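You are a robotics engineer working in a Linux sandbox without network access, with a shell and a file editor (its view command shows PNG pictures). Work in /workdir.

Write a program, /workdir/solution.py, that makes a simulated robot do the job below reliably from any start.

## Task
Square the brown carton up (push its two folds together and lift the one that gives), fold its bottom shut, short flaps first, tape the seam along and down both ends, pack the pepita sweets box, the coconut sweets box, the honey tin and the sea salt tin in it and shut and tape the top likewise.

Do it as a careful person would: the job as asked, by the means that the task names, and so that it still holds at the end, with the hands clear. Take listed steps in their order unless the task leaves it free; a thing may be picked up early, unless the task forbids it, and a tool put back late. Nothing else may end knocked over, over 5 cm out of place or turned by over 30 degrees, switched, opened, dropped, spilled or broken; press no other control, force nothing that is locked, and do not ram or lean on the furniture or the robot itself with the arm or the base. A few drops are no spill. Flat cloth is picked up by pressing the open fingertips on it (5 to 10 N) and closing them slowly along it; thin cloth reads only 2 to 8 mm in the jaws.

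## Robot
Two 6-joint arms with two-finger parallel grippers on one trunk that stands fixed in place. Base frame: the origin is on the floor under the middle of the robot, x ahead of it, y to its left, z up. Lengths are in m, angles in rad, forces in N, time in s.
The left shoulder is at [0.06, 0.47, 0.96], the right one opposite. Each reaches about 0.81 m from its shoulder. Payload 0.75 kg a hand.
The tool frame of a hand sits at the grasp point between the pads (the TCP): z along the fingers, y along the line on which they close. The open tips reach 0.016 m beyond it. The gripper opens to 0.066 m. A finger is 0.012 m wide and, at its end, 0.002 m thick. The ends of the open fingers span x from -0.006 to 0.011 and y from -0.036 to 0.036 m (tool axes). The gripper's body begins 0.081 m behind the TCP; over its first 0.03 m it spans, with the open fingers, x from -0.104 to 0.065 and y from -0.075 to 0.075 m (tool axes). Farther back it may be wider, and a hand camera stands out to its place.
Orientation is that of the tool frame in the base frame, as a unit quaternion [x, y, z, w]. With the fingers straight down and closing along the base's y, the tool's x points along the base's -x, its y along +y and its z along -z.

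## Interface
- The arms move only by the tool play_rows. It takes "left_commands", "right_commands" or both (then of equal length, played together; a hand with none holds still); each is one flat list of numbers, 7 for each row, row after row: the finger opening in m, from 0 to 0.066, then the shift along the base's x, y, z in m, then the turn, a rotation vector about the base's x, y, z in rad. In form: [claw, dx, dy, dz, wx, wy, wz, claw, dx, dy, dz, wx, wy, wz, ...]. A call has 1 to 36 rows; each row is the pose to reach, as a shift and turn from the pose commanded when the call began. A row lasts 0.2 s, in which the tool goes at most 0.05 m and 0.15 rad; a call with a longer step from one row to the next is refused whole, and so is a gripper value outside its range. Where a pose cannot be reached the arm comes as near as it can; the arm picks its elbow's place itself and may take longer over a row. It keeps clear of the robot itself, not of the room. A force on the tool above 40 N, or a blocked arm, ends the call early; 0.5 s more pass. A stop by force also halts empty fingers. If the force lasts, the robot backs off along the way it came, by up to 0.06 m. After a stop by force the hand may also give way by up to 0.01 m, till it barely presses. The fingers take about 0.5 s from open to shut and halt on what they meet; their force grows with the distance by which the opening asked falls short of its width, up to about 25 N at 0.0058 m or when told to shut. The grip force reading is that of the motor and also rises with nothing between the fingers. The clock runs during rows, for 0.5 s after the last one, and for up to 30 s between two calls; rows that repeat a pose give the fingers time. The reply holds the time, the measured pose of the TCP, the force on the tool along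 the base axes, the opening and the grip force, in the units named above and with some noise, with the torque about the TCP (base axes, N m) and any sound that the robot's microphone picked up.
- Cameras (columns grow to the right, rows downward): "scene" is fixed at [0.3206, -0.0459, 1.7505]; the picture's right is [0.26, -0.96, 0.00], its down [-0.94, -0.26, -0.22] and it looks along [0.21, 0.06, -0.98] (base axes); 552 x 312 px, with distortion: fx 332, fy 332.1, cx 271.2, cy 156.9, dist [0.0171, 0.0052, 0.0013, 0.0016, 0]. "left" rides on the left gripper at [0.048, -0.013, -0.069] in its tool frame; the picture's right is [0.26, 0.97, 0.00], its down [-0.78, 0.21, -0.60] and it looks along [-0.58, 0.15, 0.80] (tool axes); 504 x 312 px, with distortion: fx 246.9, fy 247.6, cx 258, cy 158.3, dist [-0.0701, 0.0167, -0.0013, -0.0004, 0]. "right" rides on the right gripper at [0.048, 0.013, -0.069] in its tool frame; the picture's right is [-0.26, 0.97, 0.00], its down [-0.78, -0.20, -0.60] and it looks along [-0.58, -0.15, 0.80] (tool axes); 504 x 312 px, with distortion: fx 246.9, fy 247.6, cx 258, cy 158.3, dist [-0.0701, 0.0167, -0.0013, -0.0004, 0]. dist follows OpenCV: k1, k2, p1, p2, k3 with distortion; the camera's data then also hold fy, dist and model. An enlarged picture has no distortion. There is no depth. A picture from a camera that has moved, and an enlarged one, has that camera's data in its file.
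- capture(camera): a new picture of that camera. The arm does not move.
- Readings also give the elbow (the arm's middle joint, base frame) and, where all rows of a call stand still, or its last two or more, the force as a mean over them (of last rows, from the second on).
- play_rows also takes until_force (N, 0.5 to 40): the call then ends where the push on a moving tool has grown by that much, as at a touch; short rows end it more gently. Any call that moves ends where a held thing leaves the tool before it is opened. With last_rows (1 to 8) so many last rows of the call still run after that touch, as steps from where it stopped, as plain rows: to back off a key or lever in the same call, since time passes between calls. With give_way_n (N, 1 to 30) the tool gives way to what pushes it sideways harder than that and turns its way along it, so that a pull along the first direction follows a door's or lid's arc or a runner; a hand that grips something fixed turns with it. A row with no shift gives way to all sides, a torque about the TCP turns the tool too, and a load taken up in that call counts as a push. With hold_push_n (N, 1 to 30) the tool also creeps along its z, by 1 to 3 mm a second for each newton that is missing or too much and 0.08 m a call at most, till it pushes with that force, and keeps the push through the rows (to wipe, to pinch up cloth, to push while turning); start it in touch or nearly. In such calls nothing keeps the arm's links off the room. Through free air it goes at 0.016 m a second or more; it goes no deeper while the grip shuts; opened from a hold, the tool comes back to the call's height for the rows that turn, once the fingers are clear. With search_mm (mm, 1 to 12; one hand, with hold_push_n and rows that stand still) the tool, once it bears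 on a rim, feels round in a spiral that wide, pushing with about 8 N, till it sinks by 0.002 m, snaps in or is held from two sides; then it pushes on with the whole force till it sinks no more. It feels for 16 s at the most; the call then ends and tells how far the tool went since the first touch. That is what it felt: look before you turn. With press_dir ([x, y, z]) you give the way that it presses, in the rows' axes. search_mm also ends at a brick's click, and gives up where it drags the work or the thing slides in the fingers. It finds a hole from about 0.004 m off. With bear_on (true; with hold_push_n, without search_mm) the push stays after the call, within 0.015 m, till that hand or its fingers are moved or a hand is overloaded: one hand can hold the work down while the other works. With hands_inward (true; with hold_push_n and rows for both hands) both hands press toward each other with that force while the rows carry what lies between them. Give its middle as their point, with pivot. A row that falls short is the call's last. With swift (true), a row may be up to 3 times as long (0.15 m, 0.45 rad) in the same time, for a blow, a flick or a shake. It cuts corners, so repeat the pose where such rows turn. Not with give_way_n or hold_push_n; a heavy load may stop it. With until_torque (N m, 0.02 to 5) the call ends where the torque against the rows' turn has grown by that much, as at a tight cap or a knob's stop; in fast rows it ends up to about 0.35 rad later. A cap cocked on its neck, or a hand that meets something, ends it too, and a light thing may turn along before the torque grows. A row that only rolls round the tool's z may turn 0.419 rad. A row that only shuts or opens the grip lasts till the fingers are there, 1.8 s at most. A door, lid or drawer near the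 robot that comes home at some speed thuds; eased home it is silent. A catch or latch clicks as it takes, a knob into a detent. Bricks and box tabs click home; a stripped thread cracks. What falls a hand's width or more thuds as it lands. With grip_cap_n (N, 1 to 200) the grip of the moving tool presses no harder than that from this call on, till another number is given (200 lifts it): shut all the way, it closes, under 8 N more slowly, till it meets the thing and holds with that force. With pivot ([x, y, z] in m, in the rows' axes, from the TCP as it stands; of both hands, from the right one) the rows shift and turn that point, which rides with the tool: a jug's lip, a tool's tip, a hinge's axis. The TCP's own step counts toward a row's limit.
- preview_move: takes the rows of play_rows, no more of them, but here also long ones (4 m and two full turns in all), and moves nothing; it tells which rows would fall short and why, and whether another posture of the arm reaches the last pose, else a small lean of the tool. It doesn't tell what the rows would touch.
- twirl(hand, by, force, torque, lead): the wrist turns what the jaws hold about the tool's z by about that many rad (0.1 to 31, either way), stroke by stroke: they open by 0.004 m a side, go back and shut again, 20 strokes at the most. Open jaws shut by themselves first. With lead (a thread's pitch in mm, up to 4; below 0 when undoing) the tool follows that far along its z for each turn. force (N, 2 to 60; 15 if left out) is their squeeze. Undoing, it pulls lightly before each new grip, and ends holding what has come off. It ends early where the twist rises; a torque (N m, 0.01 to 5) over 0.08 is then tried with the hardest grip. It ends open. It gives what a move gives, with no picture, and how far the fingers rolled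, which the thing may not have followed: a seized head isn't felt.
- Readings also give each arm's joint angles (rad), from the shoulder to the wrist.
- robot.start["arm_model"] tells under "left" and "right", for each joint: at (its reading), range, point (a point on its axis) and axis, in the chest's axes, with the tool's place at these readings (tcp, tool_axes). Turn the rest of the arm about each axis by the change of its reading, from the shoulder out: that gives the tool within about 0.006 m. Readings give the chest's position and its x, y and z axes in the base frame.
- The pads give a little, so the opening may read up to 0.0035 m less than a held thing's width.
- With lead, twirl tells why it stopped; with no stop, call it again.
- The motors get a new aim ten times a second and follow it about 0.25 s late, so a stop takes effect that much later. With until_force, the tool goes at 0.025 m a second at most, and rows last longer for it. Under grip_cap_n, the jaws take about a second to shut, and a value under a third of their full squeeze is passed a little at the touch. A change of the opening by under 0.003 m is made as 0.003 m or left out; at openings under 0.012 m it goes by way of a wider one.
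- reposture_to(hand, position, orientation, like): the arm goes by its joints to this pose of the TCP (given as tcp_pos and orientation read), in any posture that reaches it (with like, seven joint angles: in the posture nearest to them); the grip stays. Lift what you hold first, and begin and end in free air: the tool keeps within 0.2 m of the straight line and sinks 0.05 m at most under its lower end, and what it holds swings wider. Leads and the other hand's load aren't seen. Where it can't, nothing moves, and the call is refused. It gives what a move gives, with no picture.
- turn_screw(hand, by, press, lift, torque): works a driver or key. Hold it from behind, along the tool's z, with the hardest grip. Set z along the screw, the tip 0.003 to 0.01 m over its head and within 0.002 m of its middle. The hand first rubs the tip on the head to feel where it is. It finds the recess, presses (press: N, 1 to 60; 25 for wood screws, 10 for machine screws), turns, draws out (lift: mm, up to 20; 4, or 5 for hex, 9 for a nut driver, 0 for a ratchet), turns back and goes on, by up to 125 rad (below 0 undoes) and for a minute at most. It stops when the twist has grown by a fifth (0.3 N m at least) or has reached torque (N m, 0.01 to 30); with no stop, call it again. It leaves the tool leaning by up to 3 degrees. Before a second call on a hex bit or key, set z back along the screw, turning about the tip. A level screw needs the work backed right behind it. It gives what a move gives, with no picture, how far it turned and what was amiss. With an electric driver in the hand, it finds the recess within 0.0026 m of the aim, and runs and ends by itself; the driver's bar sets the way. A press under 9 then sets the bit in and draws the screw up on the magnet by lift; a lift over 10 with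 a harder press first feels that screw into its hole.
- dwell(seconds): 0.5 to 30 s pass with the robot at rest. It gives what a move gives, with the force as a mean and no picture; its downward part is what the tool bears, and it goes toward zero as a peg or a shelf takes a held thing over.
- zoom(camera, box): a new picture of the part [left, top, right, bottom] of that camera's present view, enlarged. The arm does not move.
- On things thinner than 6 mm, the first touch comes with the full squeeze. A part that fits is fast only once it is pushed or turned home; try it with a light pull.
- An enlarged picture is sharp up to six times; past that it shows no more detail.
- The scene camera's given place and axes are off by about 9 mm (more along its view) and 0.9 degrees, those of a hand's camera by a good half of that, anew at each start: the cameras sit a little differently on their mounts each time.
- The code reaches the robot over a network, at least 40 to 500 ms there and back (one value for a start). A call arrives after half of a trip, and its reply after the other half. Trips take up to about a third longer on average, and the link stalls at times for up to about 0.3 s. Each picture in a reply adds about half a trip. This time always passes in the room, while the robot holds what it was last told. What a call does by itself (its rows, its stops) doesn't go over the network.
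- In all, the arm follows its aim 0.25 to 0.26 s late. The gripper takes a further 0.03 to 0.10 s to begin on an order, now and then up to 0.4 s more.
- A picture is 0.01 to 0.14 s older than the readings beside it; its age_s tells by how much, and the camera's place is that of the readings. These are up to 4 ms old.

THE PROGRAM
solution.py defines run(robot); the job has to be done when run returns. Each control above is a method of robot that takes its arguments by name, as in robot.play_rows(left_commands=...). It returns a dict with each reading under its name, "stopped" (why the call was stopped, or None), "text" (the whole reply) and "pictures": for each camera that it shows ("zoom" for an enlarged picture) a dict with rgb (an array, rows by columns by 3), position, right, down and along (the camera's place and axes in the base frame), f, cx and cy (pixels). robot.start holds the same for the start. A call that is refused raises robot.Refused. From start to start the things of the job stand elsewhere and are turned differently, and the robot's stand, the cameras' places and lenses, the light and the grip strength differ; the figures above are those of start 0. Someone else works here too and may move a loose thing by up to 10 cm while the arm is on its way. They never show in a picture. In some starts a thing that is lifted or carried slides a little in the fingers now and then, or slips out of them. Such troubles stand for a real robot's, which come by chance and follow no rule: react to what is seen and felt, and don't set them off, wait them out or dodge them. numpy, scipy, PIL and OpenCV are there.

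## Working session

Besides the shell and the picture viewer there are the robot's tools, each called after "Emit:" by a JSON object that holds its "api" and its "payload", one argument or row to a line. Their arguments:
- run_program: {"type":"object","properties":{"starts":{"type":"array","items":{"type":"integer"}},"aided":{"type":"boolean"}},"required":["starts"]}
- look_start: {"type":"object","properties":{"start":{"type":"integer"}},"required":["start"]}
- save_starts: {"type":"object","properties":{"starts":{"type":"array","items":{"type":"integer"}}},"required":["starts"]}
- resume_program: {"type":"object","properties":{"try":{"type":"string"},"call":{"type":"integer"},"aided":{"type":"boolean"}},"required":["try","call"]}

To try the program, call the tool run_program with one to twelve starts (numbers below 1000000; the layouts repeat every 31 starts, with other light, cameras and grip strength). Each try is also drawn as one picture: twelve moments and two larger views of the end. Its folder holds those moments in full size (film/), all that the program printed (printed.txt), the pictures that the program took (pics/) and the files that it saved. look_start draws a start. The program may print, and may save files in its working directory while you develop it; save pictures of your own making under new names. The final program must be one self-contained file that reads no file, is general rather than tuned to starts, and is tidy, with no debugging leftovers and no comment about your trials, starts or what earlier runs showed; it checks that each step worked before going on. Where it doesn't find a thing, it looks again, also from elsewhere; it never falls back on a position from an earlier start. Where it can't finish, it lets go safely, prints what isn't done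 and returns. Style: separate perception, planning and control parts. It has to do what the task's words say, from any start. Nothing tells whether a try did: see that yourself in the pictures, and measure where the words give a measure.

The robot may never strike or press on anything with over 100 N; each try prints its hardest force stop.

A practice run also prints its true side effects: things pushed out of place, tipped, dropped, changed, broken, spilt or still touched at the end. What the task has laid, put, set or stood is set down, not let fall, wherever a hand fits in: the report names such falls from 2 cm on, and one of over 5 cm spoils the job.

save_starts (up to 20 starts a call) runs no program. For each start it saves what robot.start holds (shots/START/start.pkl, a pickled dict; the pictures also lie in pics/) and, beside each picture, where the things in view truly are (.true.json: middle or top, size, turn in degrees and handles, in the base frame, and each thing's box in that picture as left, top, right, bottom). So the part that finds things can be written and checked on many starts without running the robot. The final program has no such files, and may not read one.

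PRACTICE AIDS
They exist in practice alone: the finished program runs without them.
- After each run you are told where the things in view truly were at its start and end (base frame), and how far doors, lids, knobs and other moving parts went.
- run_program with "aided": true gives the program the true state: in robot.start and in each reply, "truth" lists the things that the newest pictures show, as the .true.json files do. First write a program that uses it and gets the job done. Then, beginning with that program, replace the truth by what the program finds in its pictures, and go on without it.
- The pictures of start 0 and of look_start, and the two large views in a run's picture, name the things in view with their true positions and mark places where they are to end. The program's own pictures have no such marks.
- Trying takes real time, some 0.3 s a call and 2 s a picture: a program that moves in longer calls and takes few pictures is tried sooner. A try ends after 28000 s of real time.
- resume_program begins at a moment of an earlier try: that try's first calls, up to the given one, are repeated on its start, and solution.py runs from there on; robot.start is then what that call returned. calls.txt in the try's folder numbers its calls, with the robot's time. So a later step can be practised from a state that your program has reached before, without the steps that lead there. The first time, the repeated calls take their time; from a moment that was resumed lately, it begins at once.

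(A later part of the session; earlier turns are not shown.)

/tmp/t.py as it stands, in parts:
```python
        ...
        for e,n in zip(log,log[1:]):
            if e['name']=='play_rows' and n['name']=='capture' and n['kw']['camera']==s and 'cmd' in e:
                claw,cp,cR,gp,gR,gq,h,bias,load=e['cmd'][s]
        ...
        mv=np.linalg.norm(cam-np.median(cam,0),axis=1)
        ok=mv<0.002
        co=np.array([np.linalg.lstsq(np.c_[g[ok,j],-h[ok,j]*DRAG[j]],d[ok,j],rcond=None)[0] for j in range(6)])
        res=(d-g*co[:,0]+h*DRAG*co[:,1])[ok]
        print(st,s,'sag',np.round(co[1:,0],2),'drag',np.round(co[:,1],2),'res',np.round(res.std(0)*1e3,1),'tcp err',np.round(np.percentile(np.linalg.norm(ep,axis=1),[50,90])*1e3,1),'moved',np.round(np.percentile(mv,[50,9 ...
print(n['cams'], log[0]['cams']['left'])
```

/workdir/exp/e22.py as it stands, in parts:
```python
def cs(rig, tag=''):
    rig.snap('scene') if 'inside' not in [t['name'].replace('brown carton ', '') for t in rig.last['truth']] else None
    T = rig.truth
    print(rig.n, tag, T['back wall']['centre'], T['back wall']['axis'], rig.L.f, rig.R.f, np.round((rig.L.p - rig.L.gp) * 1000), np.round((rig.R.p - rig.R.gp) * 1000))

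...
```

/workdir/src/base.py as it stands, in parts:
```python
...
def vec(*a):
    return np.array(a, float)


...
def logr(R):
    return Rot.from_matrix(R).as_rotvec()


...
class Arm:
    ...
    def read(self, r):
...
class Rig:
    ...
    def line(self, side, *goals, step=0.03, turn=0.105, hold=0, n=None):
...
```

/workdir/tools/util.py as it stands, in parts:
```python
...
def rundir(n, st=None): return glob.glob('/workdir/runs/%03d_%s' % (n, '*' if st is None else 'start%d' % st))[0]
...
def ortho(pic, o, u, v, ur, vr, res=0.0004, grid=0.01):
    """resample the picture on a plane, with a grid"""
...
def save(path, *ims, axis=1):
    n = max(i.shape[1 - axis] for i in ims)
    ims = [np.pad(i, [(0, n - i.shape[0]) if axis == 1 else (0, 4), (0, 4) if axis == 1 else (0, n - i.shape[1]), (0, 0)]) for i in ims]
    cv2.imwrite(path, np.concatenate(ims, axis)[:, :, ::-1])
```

```bash
cd /workdir && python3 - <<'EOF'
s=open('/tmp/t.py').read()
s=s.replace("        D=[]\n","        D=[]; good=True\n").replace("            if e['name']=='play_rows' and","""            if any(s+' hand out' in k for k in e): good=False
            if e['name']=='reposture_to' and e['kw']['hand']==s: good=True
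            if good and e['name']=='play_rows' and""").replace("print(st,s,","print(st,s,len(D),").replace("ok=mv<0.002","ok=mv<0.004")
s=s.replace("print(n['cams'], log[0]['cams']['left'])","print(np.round(cam*1e3,1))")
open('/tmp/t.py','w').write(s)
EOF
python3 /tmp/t.py
```

```text
3 left 8 sag [ 1.08 -1.35  2.93  8.7   6.11] drag [ 0.11  1.35  1.19 -1.15  3.74  2.96] res [10.8  5.5 14.4 11.  26.3 13.4] tcp err [7.4 9.8] moved [1.2 2.  2.8] fk 0.5
3 right 30 sag [ 0.62  0.94  0.3   2.76 -1.03] drag [0.45 0.86 1.29 1.23 0.66 1.33] res [10.  13.5  9.  12.1 14.1 18.5] tcp err [ 2.3 10.5] moved [0.6 0.9 1. ] fk 0.8
2 left 8 sag [ 1.2  -2.07  2.35 10.38  8.27] drag [-0.04  1.21  0.69 -0.78  1.56  3.23] res [10.3  8.8 18.  14.  27.5 16.4] tcp err [9.  9.8] moved [0.7 1.4 1.7] fk 0.5
2 right 12 sag [ 0.62 -0.8   0.92  3.82  0.56] drag [ 0.92  1.3   1.05  8.04 -2.37  2.95] res [11.5  8.1 20.6 49.2 18.3 55. ] tcp err [ 9.8 12.3] moved [0.3 0.8 0.9] fk 0.8
9 left 13 sag [ 0.05 -0.86 -1.25  7.01 15.82] drag [ 0.92  1.54  2.13  7.74  2.96 -1.48] res [ 9.  14.2 13.4 37.5 15.  42. ] tcp err [11.6 12. ] moved [1.6 2.  2.4] fk 0.6
9 right 13 sag [ 0.19  0.51 -0.02 -0.9   6.87] drag [ 0.24  1.11  0.72  1.64 -0.17  0.99] res [ 5.2 10.7 15.7 11.7 18.6 10.1] tcp err [ 8.8 10.8] moved [0.5 0.7 1. ] fk 0.8
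12 left 17 sag [ 0.97 -0.18  0.86  3.73  3.72] drag [0.53 1.11 1.09 0.53 1.88 1.96] res [ 7.   7.3 19.5 12.  20.1 11.6] tcp err [3.8 9.1] moved [1.1 1.6 1.7] fk 0.6
12 right 30 sag [ 0.56  0.05  1.58  3.68 10.66] drag [1.14 1.   1.64 3.07 3.21 0.71] res [ 9.5 11.9 20.8 31.1 18.9 34.1] tcp err [ 3.4 14.1] moved [0.5 1.  1.3] fk 0.8
[[ 47.4  13.2 -69.3]
 [ 47.8  12.7 -69.1]
 [ 48.   12.2 -69.7]
 [ 47.9  12.4 -69.9]
 [ 48.5  13.4 -69.2]
 [ 47.7  12.3 -69.5]
 [ 47.7  12.7 -69.9]
 [ 47.5  12.5 -69.4]
 [ 47.3  13.1 -69. ]
 [ 47.8  12.6 -68.6]
 [ 47.9  12.7 -68.9]
 [ 47.9  12.4 -69.6]
 [ 48.4  12.5 -69.7]
 [ 48.   11.3 -69.2]
 [ 47.8  12.8 -69.3]
 [ 47.   13.4 -69.5]
 [ 48.3  12.8 -69.4]
 [ 48.3  13.4 -69.9]
 [ 48.3  12.7 -69.4]
 [ 48.   12.6 -69.1]
 [ 48.6  13.1 -69.2]
 [ 47.8  13.2 -69.6]
 [ 48.3  12.  -69.1]
 [ 47.9  12.5 -68.8]
 [ 48.1  12.5 -69.4]
 [ 48.3  12.3 -69.3]
 [ 47.5  12.6 -69.2]
 [ 48.   12.4 -69.1]
 [ 48.2  12.4 -69.3]
 [ 48.3  12.4 -69.6]]
```

```bash
cd /workdir && cat > /tmp/t.py <<'EOF'
exec(open('/workdir/tools/util.py').read())
for st,s in ((3,'right'),(12,'left')):
    log = pickle.load(open(rundir(46,st)+'/log.pkl','rb'))
    for e,n in zip(log,log[1:]):
        if (e['name']=='reposture_to' and e['kw']['hand']==s or s+'_commands' in e['kw']) and 'cmd' in e:
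            claw,cp,cR,gp,gR,gq,h,bias,load=e['cmd'][s]
            R=Rot.from_quat(e[s+'_orientation']).as_matrix(); p=np.array(e[s+'_tcp_pos'])
            print(e['n'],e['name'][:4],np.round((p-gp)*1e3),np.round(logr(R@gR.T)*1e3),np.round(gq[[2,4]],1),[k for k in e if k not in log[0] and 'allow' not in k])
EOF
python3 /tmp/t.py | head -56
```

```text
2 play [ 2.  2. 12.] [ 10. -29.   7.] [1.9 1.4] []
75 play [-1.  2. 10.] [ 22.   3. -11.] [1.7 1.5] []
77 play [ 1.  1. 12.] [ 10. -25.  -4.] [2.1 0.8] []
79 play [ 0. -2. 10.] [ -5. -14. -30.] [1.1 1.7] []
81 play [ 1.  0. 12.] [-12. -11. -22.] [2.4 1.9] []
83 play [ 0.  2. 11.] [ -2. -21. -21.] [2.1 1.8] []
85 play [1. 1. 9.] [-13.  29.   3.] [2.5 1. ] []
87 repo [-0.  1.  0.] [5. 1. 0.] [2.5 0.9] []
88 play [1. 1. 0.] [ 6. -3.  1.] [1.8 1.6] []
90 play [-0. -1. -0.] [-2. -1.  3.] [1.2 1.6] []
92 play [ 0.  1. -0.] [ 2. -1. -1.] [1.3 1.4] []
94 play [ 1. -1. -1.] [-1. -6.  3.] [1.  1.7] []
96 play [-2. -1. -1.] [-6. -0.  3.] [2.4 1.1] []
98 play [-2.  1.  3.] [ 0. -7.  8.] [ 1.2 -1. ] []
100 play [ 1. -1.  2.] [ 3. -1. -1.] [1.7 1.1] []
102 play [-0.  0.  1.] [ 6. -0.  1.] [1.2 1. ] []
104 play [-1.  0. -2.] [ 2. -6. -1.] [1.5 1.3] []
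106 play [2. 1. 0.] [-1.  3. -0.] [2.3 0.8] []
108 play [-0. -2.  1.] [-2. -6.  2.] [ 1.9 -1.1] []
110 play [ 2.  1. -0.] [ 8. -2. -0.] [1.1 1.3] []
112 play [-1. -1.  0.] [-1. -4.  1.] [ 1.4 -1. ] []
114 play [2. 0. 1.] [ 2. -2.  4.] [1.9 1.1] []
116 play [-1.  3. -1.] [-2. -1.  5.] [2.1 0.9] []
118 repo [ 1. -0. -0.] [-1. -3. -3.] [2.1 0.9] []
119 play [-1.  1.  1.] [ 0.  1. -3.] [1.5 1.7] []
121 play [ 0. -0.  1.] [ 5. -1.  0.] [1.7 1. ] []
123 play [-0.  0. -2.] [ 1. -1.  1.] [1.8 1.5] []
125 play [-0. -2. -0.] [-1. -3.  4.] [1.4 1. ] []
127 play [ 2.  1. -2.] [ 1. -5. -2.] [1.7 1. ] []
129 play [ 1. -0.  0.] [-2. -4.  4.] [1.4 1.8] []
131 play [-2.  2.  2.] [ 2. -3.  9.] [2.5 1. ] []
133 play [ 0. -0. -3.] [-1.  3.  3.] [1.9 1.7] []
135 play [-1.  1. -2.] [-5.  4. -3.] [1.9 1. ] []
137 play [-4. -1.  3.] [ -0. -13.   1.] [1.8 1.3] []
1 play [ 1.  1. 10.] [  1. -24.  -2.] [1.9 1.4] []
8 play [2. 3. 7.] [-15.  -5.  12.] [2.1 1.3] []
10 play [1. 0. 8.] [-15.  22.  -5.] [2.  1.3] []
12 play [ 0. -0.  7.] [-18.   6.  -0.] [1.1 1.8] []
14 play [1. 0. 7.] [-13.   9. -12.] [1.8 1.2] []
16 play [ 2. -1.  9.] [ 6. -0. 18.] [2.2 0.5] []
18 play [ 2. -1. 10.] [ 7. 17. -9.] [1.  0.9] []
20 play [ 1. -2.  8.] [-22. -13.   4.] [1.5 1.7] []
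22 play [-3. -2.  8.] [-19.  -6. -11.] [1.3 1.1] []
24 play [0. 0. 0.] [0. 0. 0.] [1.6 0. ] ['left hand out of reach, approached as far as the arm can']
25 play [-4.  5. 19.] [ 10.  24. -13.] [1.5 0.9] []
27 play [-4.  7. 17.] [ 26.  21. -11.] [2.  0.5] []
29 play [-4.  6. 18.] [28. -6. 12.] [1.4 1.5] []
31 play [-3.  6. 22.] [-24. -34.   4.] [1.3 1.1] []
33 play [-3.  6. 20.] [30. 10. -5.] [2.5 0.5] []
35 play [-2.  7. 23.] [  2. -29.  21.] [2. 1.] []
37 play [-5.  7. 17.] [-24. -19.  10.] [1.4 1.1] []
39 play [-4.  5. 19.] [-20. -24. -10.] [2.  1.3] []
41 play [-2. 10. 17.] [ 28.  -1. -20.] [1.4 1.6] []
43 play [-4.  6. 20.] [ 12. -24.  17.] [1.8 1. ] []
45 play [-5.  6. 20.] [-23. -25.  -3.] [1.9 1.1] []
47 play [-5.  7. 18.] [37.  2. -9.] [2.1 1.6] []
```

```bash
cd /workdir
cat > /tmp/t.py <<'EOF'
exec(open('/workdir/tools/util.py').read())
ims=[]
for st in (3,9):
    views,cam,pt,xy,P,en=pickle.load(open('/tmp/ba%d.pkl'%st,'rb'))
    n=np.bincount(pt,en<0.8); Q=P[n>=4]
    print(st,len(Q),'floor',(abs(Q[:,2])<0.04).sum(),np.round(np.percentile(Q[abs(Q[:,2])<0.04,2],[10,50,90]),3))
    v=views[0]; pic=dict(v['pic']); pic['position']=v['bp']; pic['right'],pic['down'],pic['along']=v['bR'].T
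    im=ortho(pic,vec(0,0,0.73),-Y,X,(-0.6,0.9),(0,1.1),res=0.002,grid=0.1)
    side=np.full((550,400,3),255,np.uint8)
    for q in Q:
        if 0.7<q[2]<1.2:
            cv2.circle(im,(int((0.6-q[1])/0.002),int((1.1-q[0])/0.002)),1,(255,0,255))
            if abs(q[1])<0.7: cv2.circle(side,(int((q[2]-0.7)/0.001),int((1.1-q[0])/0.002)),1,(255,0,255))
    for z in np.arange(0.73,1.1,0.05): cv2.line(side,(int((z-0.7)/0.001),0),(int((z-0.7)/0.001),550),(200,200,200))
    ims.append(np.hstack([im[:550],side]))
save('/tmp/a.png',*ims,axis=0)
for s in range(20):
    r=pickle.load(open(f'/workdir/shots/{s}/start.pkl','rb')); print(r['chest position'],r['left_tcp_pos'],r['right_tcp_pos'],np.round(np.delete(r['left_joint angles'],2),1),np.round(np.delete(r['right_joint angles'],2),1))
EOF
python3 /tmp/t.py
```

```text
3 1123 floor 90 [-0.001  0.008  0.023]
9 1255 floor 205 [0.003 0.012 0.026]
[-0.0, -0.0, 0.96] [0.3658, 0.202, 1.0263] [0.3156, -0.1595, 1.0276] [0.7 0.2 1.5 0.  1.5 0.7] [0.9 0.2 1.5 0.  1.5 0.9]
[-0.0001, 0.0001, 0.9599] [0.3327, 0.7069, 0.9846] [0.4188, -0.2337, 0.9656] [-0.7  0.1  1.8 -0.   1.4 -0.7] [ 0.6  0.3  1.5 -0.   1.4  0.6]
[0.0001, -0.0, 0.9601] [0.364, 0.2049, 1.0168] [0.3287, -0.1293, 1.0478] [0.7 0.2 1.5 0.  1.5 0.7] [0.9 0.3 1.2 0.  1.6 0.9]
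[0.0, 0.0, 0.9599] [0.3442, 0.2375, 1.0568] [0.3957, -0.1303, 0.9635] [0.7 0.  1.5 0.  1.6 0.7] [0.8 0.5 1.3 0.  1.5 0.8]
[0.0, -0.0002, 0.9599] [0.3493, 0.0442, 0.9886] [0.3192, -0.3133, 0.9776] [1.  0.6 0.9 0.  1.7 1. ] [ 0.5 -0.1  2.   0.   1.3  0.5]
[0.0001, 0.0001, 0.9599] [0.3453, 0.0732, 1.0098] [0.4314, -0.2158, 0.9606] [0.9 0.5 1.  0.  1.6 0.9] [0.6 0.4 1.4 0.  1.4 0.6]
[0.0001, -0.0002, 0.9599] [0.3893, 0.1501, 0.9568] [0.3732, -0.1869, 1.0219] [0.8 0.4 1.4 0.  1.4 0.8] [0.7 0.2 1.4 0.  1.5 0.7]
[-0.0, -0.0001, 0.96] [0.3157, 0.1606, 1.0489] [0.3198, -0.1496, 1.0383] [0.9 0.2 1.4 0.  1.6 0.9] [0.9 0.2 1.4 0.  1.6 0.9]
[0.0001, 0.0001, 0.96] [0.3289, 0.1287, 1.0006] [0.4438, -0.3237, 1.0022] [0.9 0.3 1.4 0.  1.5 0.9] [0.4 0.2 1.5 0.  1.5 0.4]
[-0.0001, 0.0, 0.9599] [0.4156, 0.7703, 0.9662] [0.321, -0.1472, 1.0256] [-0.7  0.4  1.3  0.   1.5 -0.7] [0.9 0.2 1.4 0.  1.5 0.9]
[-0.0, 0.0001, 0.9601] [0.4331, 0.2506, 0.9937] [0.3354, -0.1107, 1.0353] [0.5 0.3 1.4 0.  1.5 0.5] [0.9 0.3 1.2 0.  1.6 0.9]
[-0.0001, -0.0002, 0.9601] [0.3426, 0.084, 0.965] [0.3866, -0.2736, 0.9927] [0.9 0.5 1.2 0.  1.5 0.9] [0.5 0.1 1.7 0.  1.4 0.5]
[-0.0, -0.0002, 0.9599] [0.4217, 0.2961, 0.9767] [0.4025, -0.1037, 0.9571] [ 0.4  0.2  1.6 -0.   1.4  0.4] [0.8 0.6 1.1 0.  1.5 0.8]
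[0.0, 0.0001, 0.9601] [0.3395, 0.0958, 1.0273] [0.2683, -0.1068, 1.0617] [0.9 0.4 1.1 0.  1.6 0.9] [1.  0.2 1.3 0.  1.7 1. ]
[0.0003, 0.0002, 0.9599] [0.3303, 0.7113, 1.0252] [0.3712, -0.1906, 1.0037] [-0.7  0.   1.6 -0.   1.5 -0.7] [0.7 0.2 1.5 0.  1.5 0.7]
[-0.0001, 0.0002, 0.9599] [0.3487, 0.053, 0.9561] [0.4263, -0.2832, 1.006] [1.  0.6 1.1 0.  1.5 1. ] [0.5 0.2 1.5 0.  1.5 0.5]
[-0.0002, 0.0002, 0.9599] [0.2675, 0.1124, 1.061] [0.3869, -0.1531, 0.9721] [1.  0.2 1.3 0.  1.7 1. ] [0.8 0.4 1.4 0.  1.4 0.8]
[-0.0001, 0.0, 0.96] [0.3644, 0.2043, 0.972] [0.327, -0.1323, 0.993] [0.7 0.2 1.6 0.  1.4 0.7] [0.9 0.3 1.4 0.  1.5 0.9]
[0.0001, 0.0001, 0.96] [0.3495, 0.0452, 1.0024] [0.3456, -0.2352, 1.0614] [1.  0.6 0.9 0.  1.7 1. ] [0.7 0.  1.5 0.  1.6 0.7]
[0.0001, -0.0001, 0.9599] [0.3482, 0.0573, 1.0101] [0.4424, -0.3907, 1.0446] [1.  0.6 0.9 0.  1.7 1. ] [ 0.2  0.1  1.5 -0.   1.6  0.2]
```

View /tmp/a.png

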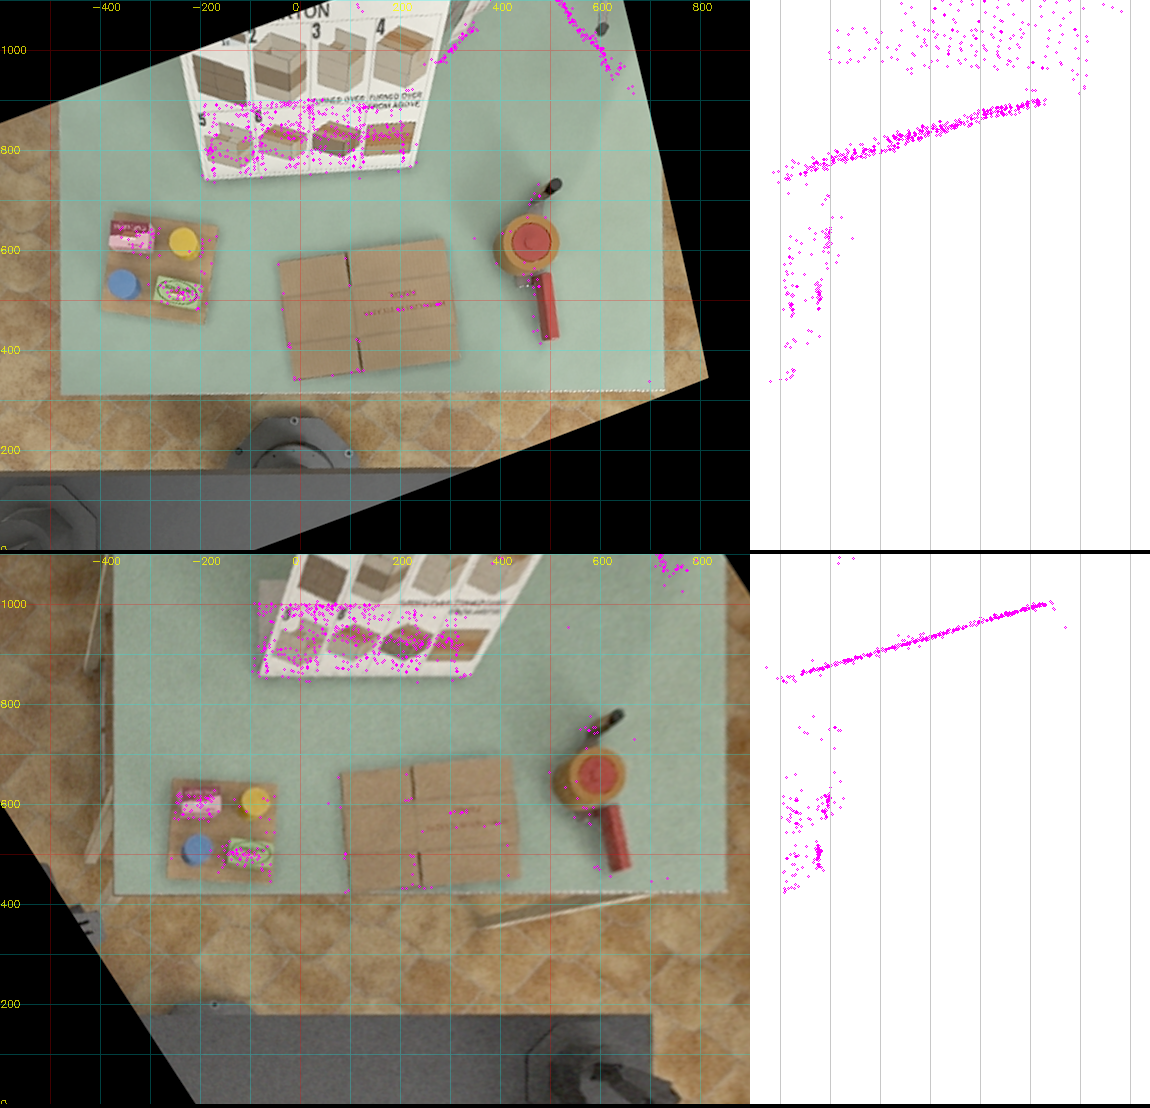

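```bash
cd /workdir; ls runs/014_start3; for r in 014 030; do awk '/^def main/{f=1} f' runs/${r}_start3/solution.py; done; cat runs/013_start3/printed.txt runs/014_start3/printed.txt runs/023_start3/printed.txt | cut -c1-210
```

```text
calls.txt
film
film.png
log.pkl
pics
printed.txt
solution.py
def main(rig):
    sc = rig.mem['sc']
    c, C = frame(rig)
    t0 = math.radians(10.5)
    o = rig.R.gp - C @ vec(0, -math.cos(t0), math.sin(t0)) * 0.14 - C @ Y * 0.03
    RR = rig.R.gR
    def at(a, press):
        t = math.radians(a)
        e = vec(0, -math.cos(t), math.sin(t)) * 0.14
        d = unit(vec(0, 0.2, 0) - e)
        rig.go('right', o + C @ (e + d * press), step=0.012)
        print(rig.L.f, rig.R.f, np.round(C.T @ (rig.R.p - rig.R.gp) * 1000), end=' '); rig.state(a)
    for a in (20, 35, 50, 65, 80, 88): at(a, 0.02 if a == 20 else 0.005)
    zoom_at(rig, sc, c, 0.7); rig.snap('left')
    for a in (75, 60, 45, 30): at(a, 0)
    zoom_at(rig, sc, c, 0.7); rig.snap('right')
    rig.call('dwell', seconds=5); rig.state()
def main(rig):
    sc = rig.mem['sc']
    c, C = centre(rig)
    rig.both((rig.L.gp + vec(0, 0.18, 0.06), aimed(-85, 30)), (rig.R.gp + vec(0, -0.02, 0.08),))
    def hand(c, C, up=0.0, claw=0.0):
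        return tipgoal(c + C @ vec(-0.073, 0, 0.1 + up), C @ rz(-math.pi / 2) @ DOWN, claw)
    p, R, _ = hand(c, C, 0.06)
    c1, C1 = vec(0.45, -0.07, c[2]), rz(math.pi / 2)
    rig.repose('right', p, R, branch('right', [hand(c, C), hand(c, rz(0.9)), hand(c1, C1)], rig.R.q))
    rig.go('right', *hand(c, C, 0, 0.03), step=0.015); rig.go('right', claw=0.0, hold=2)
    rig.go('right', *hand(c1, C1, 0.004)); rig.go('right', *hand(c1, C1)); rig.go('right', claw=0.03, hold=2); rig.go('right', rig.R.gp + Z * 0.05)
    rig.go('right', rig.R.gp - Y * 0.08)
    zoom_at(rig, sc, c1, 0.6); rig.state()
    c, C = centre(rig); C = C @ rz(-math.pi / 2)
    rig.mem['c'] = c, C
    def flaps(a, r=0.06):
        t = math.radians(a)
        y, z = 0.072 - r * math.sin(t) + 0.003 * math.cos(t), 0.0505 + r * math.cos(t) + 0.003 * math.sin(t)
        return tipgoal(c + C @ vec(0, y, z), C @ aimed(-90, np.clip(a, 8, 55)), 0.055), tipgoal(c + C @ vec(0, -y, z), C @ aimed(90, np.clip(a, 8, 55)), 0.055)
    l, r = flaps(-30)
    rig.both((l[0] + Z * 0.06,) + l[1:], (r[0] + Z * 0.06,) + r[1:])
    rig.both(l, r)
    for a in (0, 10, 20, 30, 40):
        rig.both(*flaps(a), step=0.008); print(a, rig.L.f, rig.R.f, end=''); rig.state()
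        if rig.L.f[1] > 13: break
    rig.call('dwell', seconds=3); rig.state()
    zoom_at(rig, sc, c, 0.45)
4  l p [0.4333 0.0436 0.7566] err mm [-0.3 -0.8  1.6] deg [ 0.  -0.2 -0.1] F [-1.8  1.3  0.4] w 0.0 25.8 q [ 0.7   0.8   1.57  1.14  0.5  -0.14]
4  r p [ 0.4811 -0.3314  0.7569] err mm [ 1.4 -0.7  1.9] deg [ 0.2 -0.1 -0. ] F [-1.7 -0.1  0.1] w 0.0 26.1 q [ 0.04  0.72  1.72  0.83  0.95 -0.66]
18  l p [0.4341 0.0422 0.7395] err mm [ 0.5 -2.2  5.5] deg [-0.3 -0.5 -0.2] F [-3.8  3.9  4.6] w 0.0 25.7 q [ 0.7   0.85  1.55  1.2   0.49 -0.22]
18  r p [ 0.4815 -0.3321  0.7389] err mm [ 1.8 -1.4  4.9] deg [ 0.4 -0.2 -0.2] F [-6.1 -1.9 10.6] w 0.0 26.0 q [ 0.04  0.77  1.71  0.86  0.92 -0.71]
24  l p [0.4332 0.0417 0.7422] err mm [-0.7 -0.9  0.6] deg [ 0.   0.1 -0.1] F [ 0.1 -0.7 -1.5] w 0.0 25.9 q [ 0.7   0.84  1.55  1.17  0.5  -0.18]
24  r p [ 0.4832 -0.3321  0.7474] err mm [1.7 0.  1.5] deg [ 0.3 -0.7  0.1] F [-1.   0.  -0.5] w 0.0 25.9 q [ 0.04  0.75  1.71  0.84  0.94 -0.69]
0.007 [ 0.4 10.4 -0.2] [0.4499 0.0586 0.7422] [ -0.5 -13.8   1.6] [ 0.4899 -0.2971  0.7466] 33  KW=178 LW=2 ([0.492, -0.045, 0.732], -85.0, 0)
[  3.2 -11.7  -1.2] [ 0.4864 -0.2936  0.7679] 36  KW=169.5 LW=10.5 ([0.492, -0.044, 0.732], -86.0, 0)
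38  KW=169.5 LW=10.5 ([0.492, -0.044, 0.732], -86.0, 0)
[ 0.5  7.6 -1.5] [ 2.3 -8.5 -0.7] [ 10. -28.  -2.] 39 20 KW=169.1 LW=10.9 ([0.491, -0.044, 0.737], -86.0, 3)
[ 1.2  8.  -1. ] [ 1.  -7.8  0.4] [  8. -23.  -2.] 40 35 KW=169.1 LW=10.9 ([0.49, -0.044, 0.747], -86.0, 9)
[-0.1  3.8 -1.9] [ 0.4 -3.9 -0.1] [  6. -15.  -0.] 41 50 KW=131.8 LW=48.2 ([0.488, -0.049, 0.733], -86.0, 1)
[-0.5  5.  -1.5] [ 0.4 -3.7  1.7] [  7. -11.   3.] 42 65 KW=112.3 LW=67.7 ([0.485, -0.052, 0.733], -85.0, 0)
[ 0.8  2.8 -1.3] [-1.  -3.6  2.3] [ 5. -6.  4.] 43 80 KW=94.3 LW=85.7 ([0.483, -0.055, 0.733], -85.0, 1)
[ 0.2  4.3 -2.1] [-2.3 -6.3  3.2] [  8. -11.   3.] 44 88 KW=88.4 LW=91.6 ([0.485, -0.055, 0.733], -84.0, 1)
[-1.1  2.9 -1.8] [ 3.2 -0.8  1.8] [ 2. -1.  3.] 47 75 KW=97.8 LW=82.2 RW=82.2 ([0.481, -0.058, 0.733], -85.0, 1)
[-0.1  2.1 -0.9] [ 1.9 -1.1  1.6] [ 4. -2.  6.] 48 60 KW=112.3 LW=67.7 RW=67.7 ([0.481, -0.058, 0.733], -85.0, 1)
[-0.2  4.1 -0.3] [ 1.6 -3.7  5.3] [ 6. -8.  5.] 49 45 KW=129.8 LW=50.2 RW=50.2 ([0.482, -0.057, 0.733], -84.0, 1)
[ 0.6  3.1 -0.1] [ 2.9 -5.4  4.7] [  7. -12.   5.] 50 30 KW=146 LW=34 RW=34 ([0.482, -0.056, 0.733], -84.0, 0)
53  KW=146.7 LW=33.3 RW=33.3 ([0.482, -0.056, 0.733], -84.0, 1)
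[ 0.8 -1.3 -2.6] [3.5 0.2 2.7] 45 10 KW=79.9 LW=100.1 RW=100.1 ([0.482, -0.06, 0.749], -83.0, 10)
[ 2.3 -1.2 -3.2] [ 2.8 -0.7  0.5] 46 20 KW=68.7 LW=111.3 RW=111.3 ([0.483, -0.066, 0.767], -83.0, 21)
[-0.6  1.8 -3.1] [ 1.6 -1.1 -0.8] 47 30 KW=59.5 LW=120.5 RW=120.5 ([0.483, -0.071, 0.783], -84.0, 31)
[-0.5  1.8 -2.1] [ 1.3 -1.1  0.4] 48 40 KW=49.8 LW=130.2 RW=130.2 ([0.484, -0.08, 0.797], -83.0, 41)
[-2.   7.3  1. ] [ 3.3 -5.2 -1.4] 49 50 KW=45 LW=135 RW=135 ([0.492, -0.087, 0.811], -84.0, 52)
[-2.4  7.1  0.1] [ 2.5 -4.5 -1.2]
[ 1.   0.2 -1.7] [ 1.2 -1.1  0.2] 52 40 KW=49.5 LW=130.5 RW=130.5 ([0.484, -0.081, 0.798], -84.0, 42)
[ 0.3 -0.1  0.9] [ 1.1 -0.7  0.3] 53 30 KW=59 LW=121 RW=121 ([0.483, -0.071, 0.786], -84.0, 33)
[0.8 0.4 0.3] [ 0.8 -0.4  0.3] 54 20 KW=68.5 LW=111.5 RW=111.5 ([0.483, -0.064, 0.77], -84.0, 23)
[-0.6  3.4 -0.2] [ 1.6  0.1 -0.2] 55 10 KW=78.9 LW=101.1 RW=101.1 ([0.483, -0.06, 0.752], -84.0, 12)
[-2.   1.2  0.5] [1.  0.6 0.7] 56 0 KW=88.3 LW=91.7 RW=91.7 ([0.481, -0.062, 0.733], -83.0, 0)
[ 1.5  0.5 -0.5] 57  KW=90.8 LW=89.2 RW=89.2 ([0.48, -0.063, 0.732], -83.0, 0)
[ 1.7  0.7 -1.2] 58  KW=91.6 LW=88.4 RW=88.4 ([0.48, -0.063, 0.732], -83.0, 0)
[ 0.6  0.3 -1. ] 59  KW=91.7 LW=88.3 RW=88.3 ([0.481, -0.064, 0.732], -83.0, 0)
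60  KW=91.7 LW=88.3 RW=88.3 ([0.481, -0.064, 0.732], -83.0, 0)
61  KW=91.7 LW=88.3 RW=88.3 ([0.481, -0.064, 0.732], -83.0, 0)
```

```bash
cd /workdir && cat > /tmp/t.py <<'EOF'
exec(open('/workdir/tools/util.py').read())
D={}
for s in range(20):
    for c in ('scene','left','right'):
        im=cv2.imread(f'/workdir/shots/{s}/pics/000_{c}.png'); hsv=cv2.cvtColor(cv2.GaussianBlur(im,(0,0),0.8).astype(np.float32)/255,cv2.COLOR_BGR2HSV)
        hsv[...,0]=np.where(hsv[...,0]>290,hsv[...,0]-360,hsv[...,0])
        for t in json.load(open(f'/workdir/shots/{s}/pics/000_{c}.true.json'))['things']:
            n=t['name']
            if 'carton' in n and 'back wall' not in n or 'gun' in n: continue
            k=[k for k in t if 'box' in k][0]; l,tp,r,b=t[k]
            if l<1 or tp<1 or r>im.shape[1]-2 or b>310: continue
            f=0.45 if 'board' in n else 0.3
            p=hsv[int(tp+(b-tp)*f):int(b-(b-tp)*f)+1,int(l+(r-l)*f):int(r-(r-l)*f)+1].reshape(-1,3)
            D.setdefault(n,[]).append(np.r_[np.median(p,0),s+'slr'.index(c[0])/10])
        p=hsv.reshape(-1,3); p=p[(p[:,0]>62)&(p[:,0]<185)&(p[:,2]>0.2)&(p[:,1]>0.05)]
        if len(p)>3000: D.setdefault('table',[]).append(np.r_[np.median(p,0),s+'slr'.index(c[0])/10])
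        p=hsv.reshape(-1,3); p=p[(abs(p[:,0]-3)<10)&(p[:,2]>0.3)&(p[:,1]>0.6)]
        if len(p)>150: D.setdefault('red',[]).append(np.r_[np.median(p,0),s+'slr'.index(c[0])/10])
im=np.full((520,1150,3),255,np.uint8)
for h in range(-40,250,10): cv2.line(im,((h+40)*4,0),((h+40)*4,500),(225,225,225)); cv2.putText(im,str(h),((h+40)*4-10,514),0,0.35,(0,0,0))
for v in range(11): cv2.line(im,(0,v*50),(1150,v*50),(225,225,225))
for (n,v),col in zip(sorted(D.items()),[(140,80,20),(255,0,200),(220,200,0),(0,0,0),(0,200,0),(255,0,0),(0,0,255),(0,150,150)]):
    v=np.array(v); print(n,len(v),np.round(np.percentile(v[:,:3],[0,10,50,90,100],axis=0).T,2).tolist())
    for h,s_,val,i in v: cv2.circle(im,(int((h+40)*4),int(500-s_*500)),4,col,-1 if val<0.95 else 1)
save('/tmp/a.png',im)
EOF
python3 /tmp/t.py; ls runs/016_start3/pics runs/017_start3/pics runs/018_start3/pics | grep png | tr '\n' ' '; grep repost runs/045_start3/calls.txt -B1 | tail -6
```

```text
000_left.png 000_right.png 000_scene.png 003_zoom.png 000_left.png 000_right.png 000_scene.png 003_zoom.png 006_right.png 007_right.png 008_zoom.png 010_right.png 017_right.png 024_right.png 000_left.png 000_right.png 000_scene.png 218 345.7 s play_rows
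219 347.4 s reposture_to
--
227 361.6 s capture
228 363.7 s reposture_to
229 367.2 s reposture_toTraceback (most recent call last):
  File "/tmp/t.py", line 10, in <module>
    k=[k for k in t if 'box' in k][0]; l,tp,r,b=t[k]
      ~~~~~~~~~~~~~~~~~~~~~~~~~~~~^^^
IndexError: list index out of range
```

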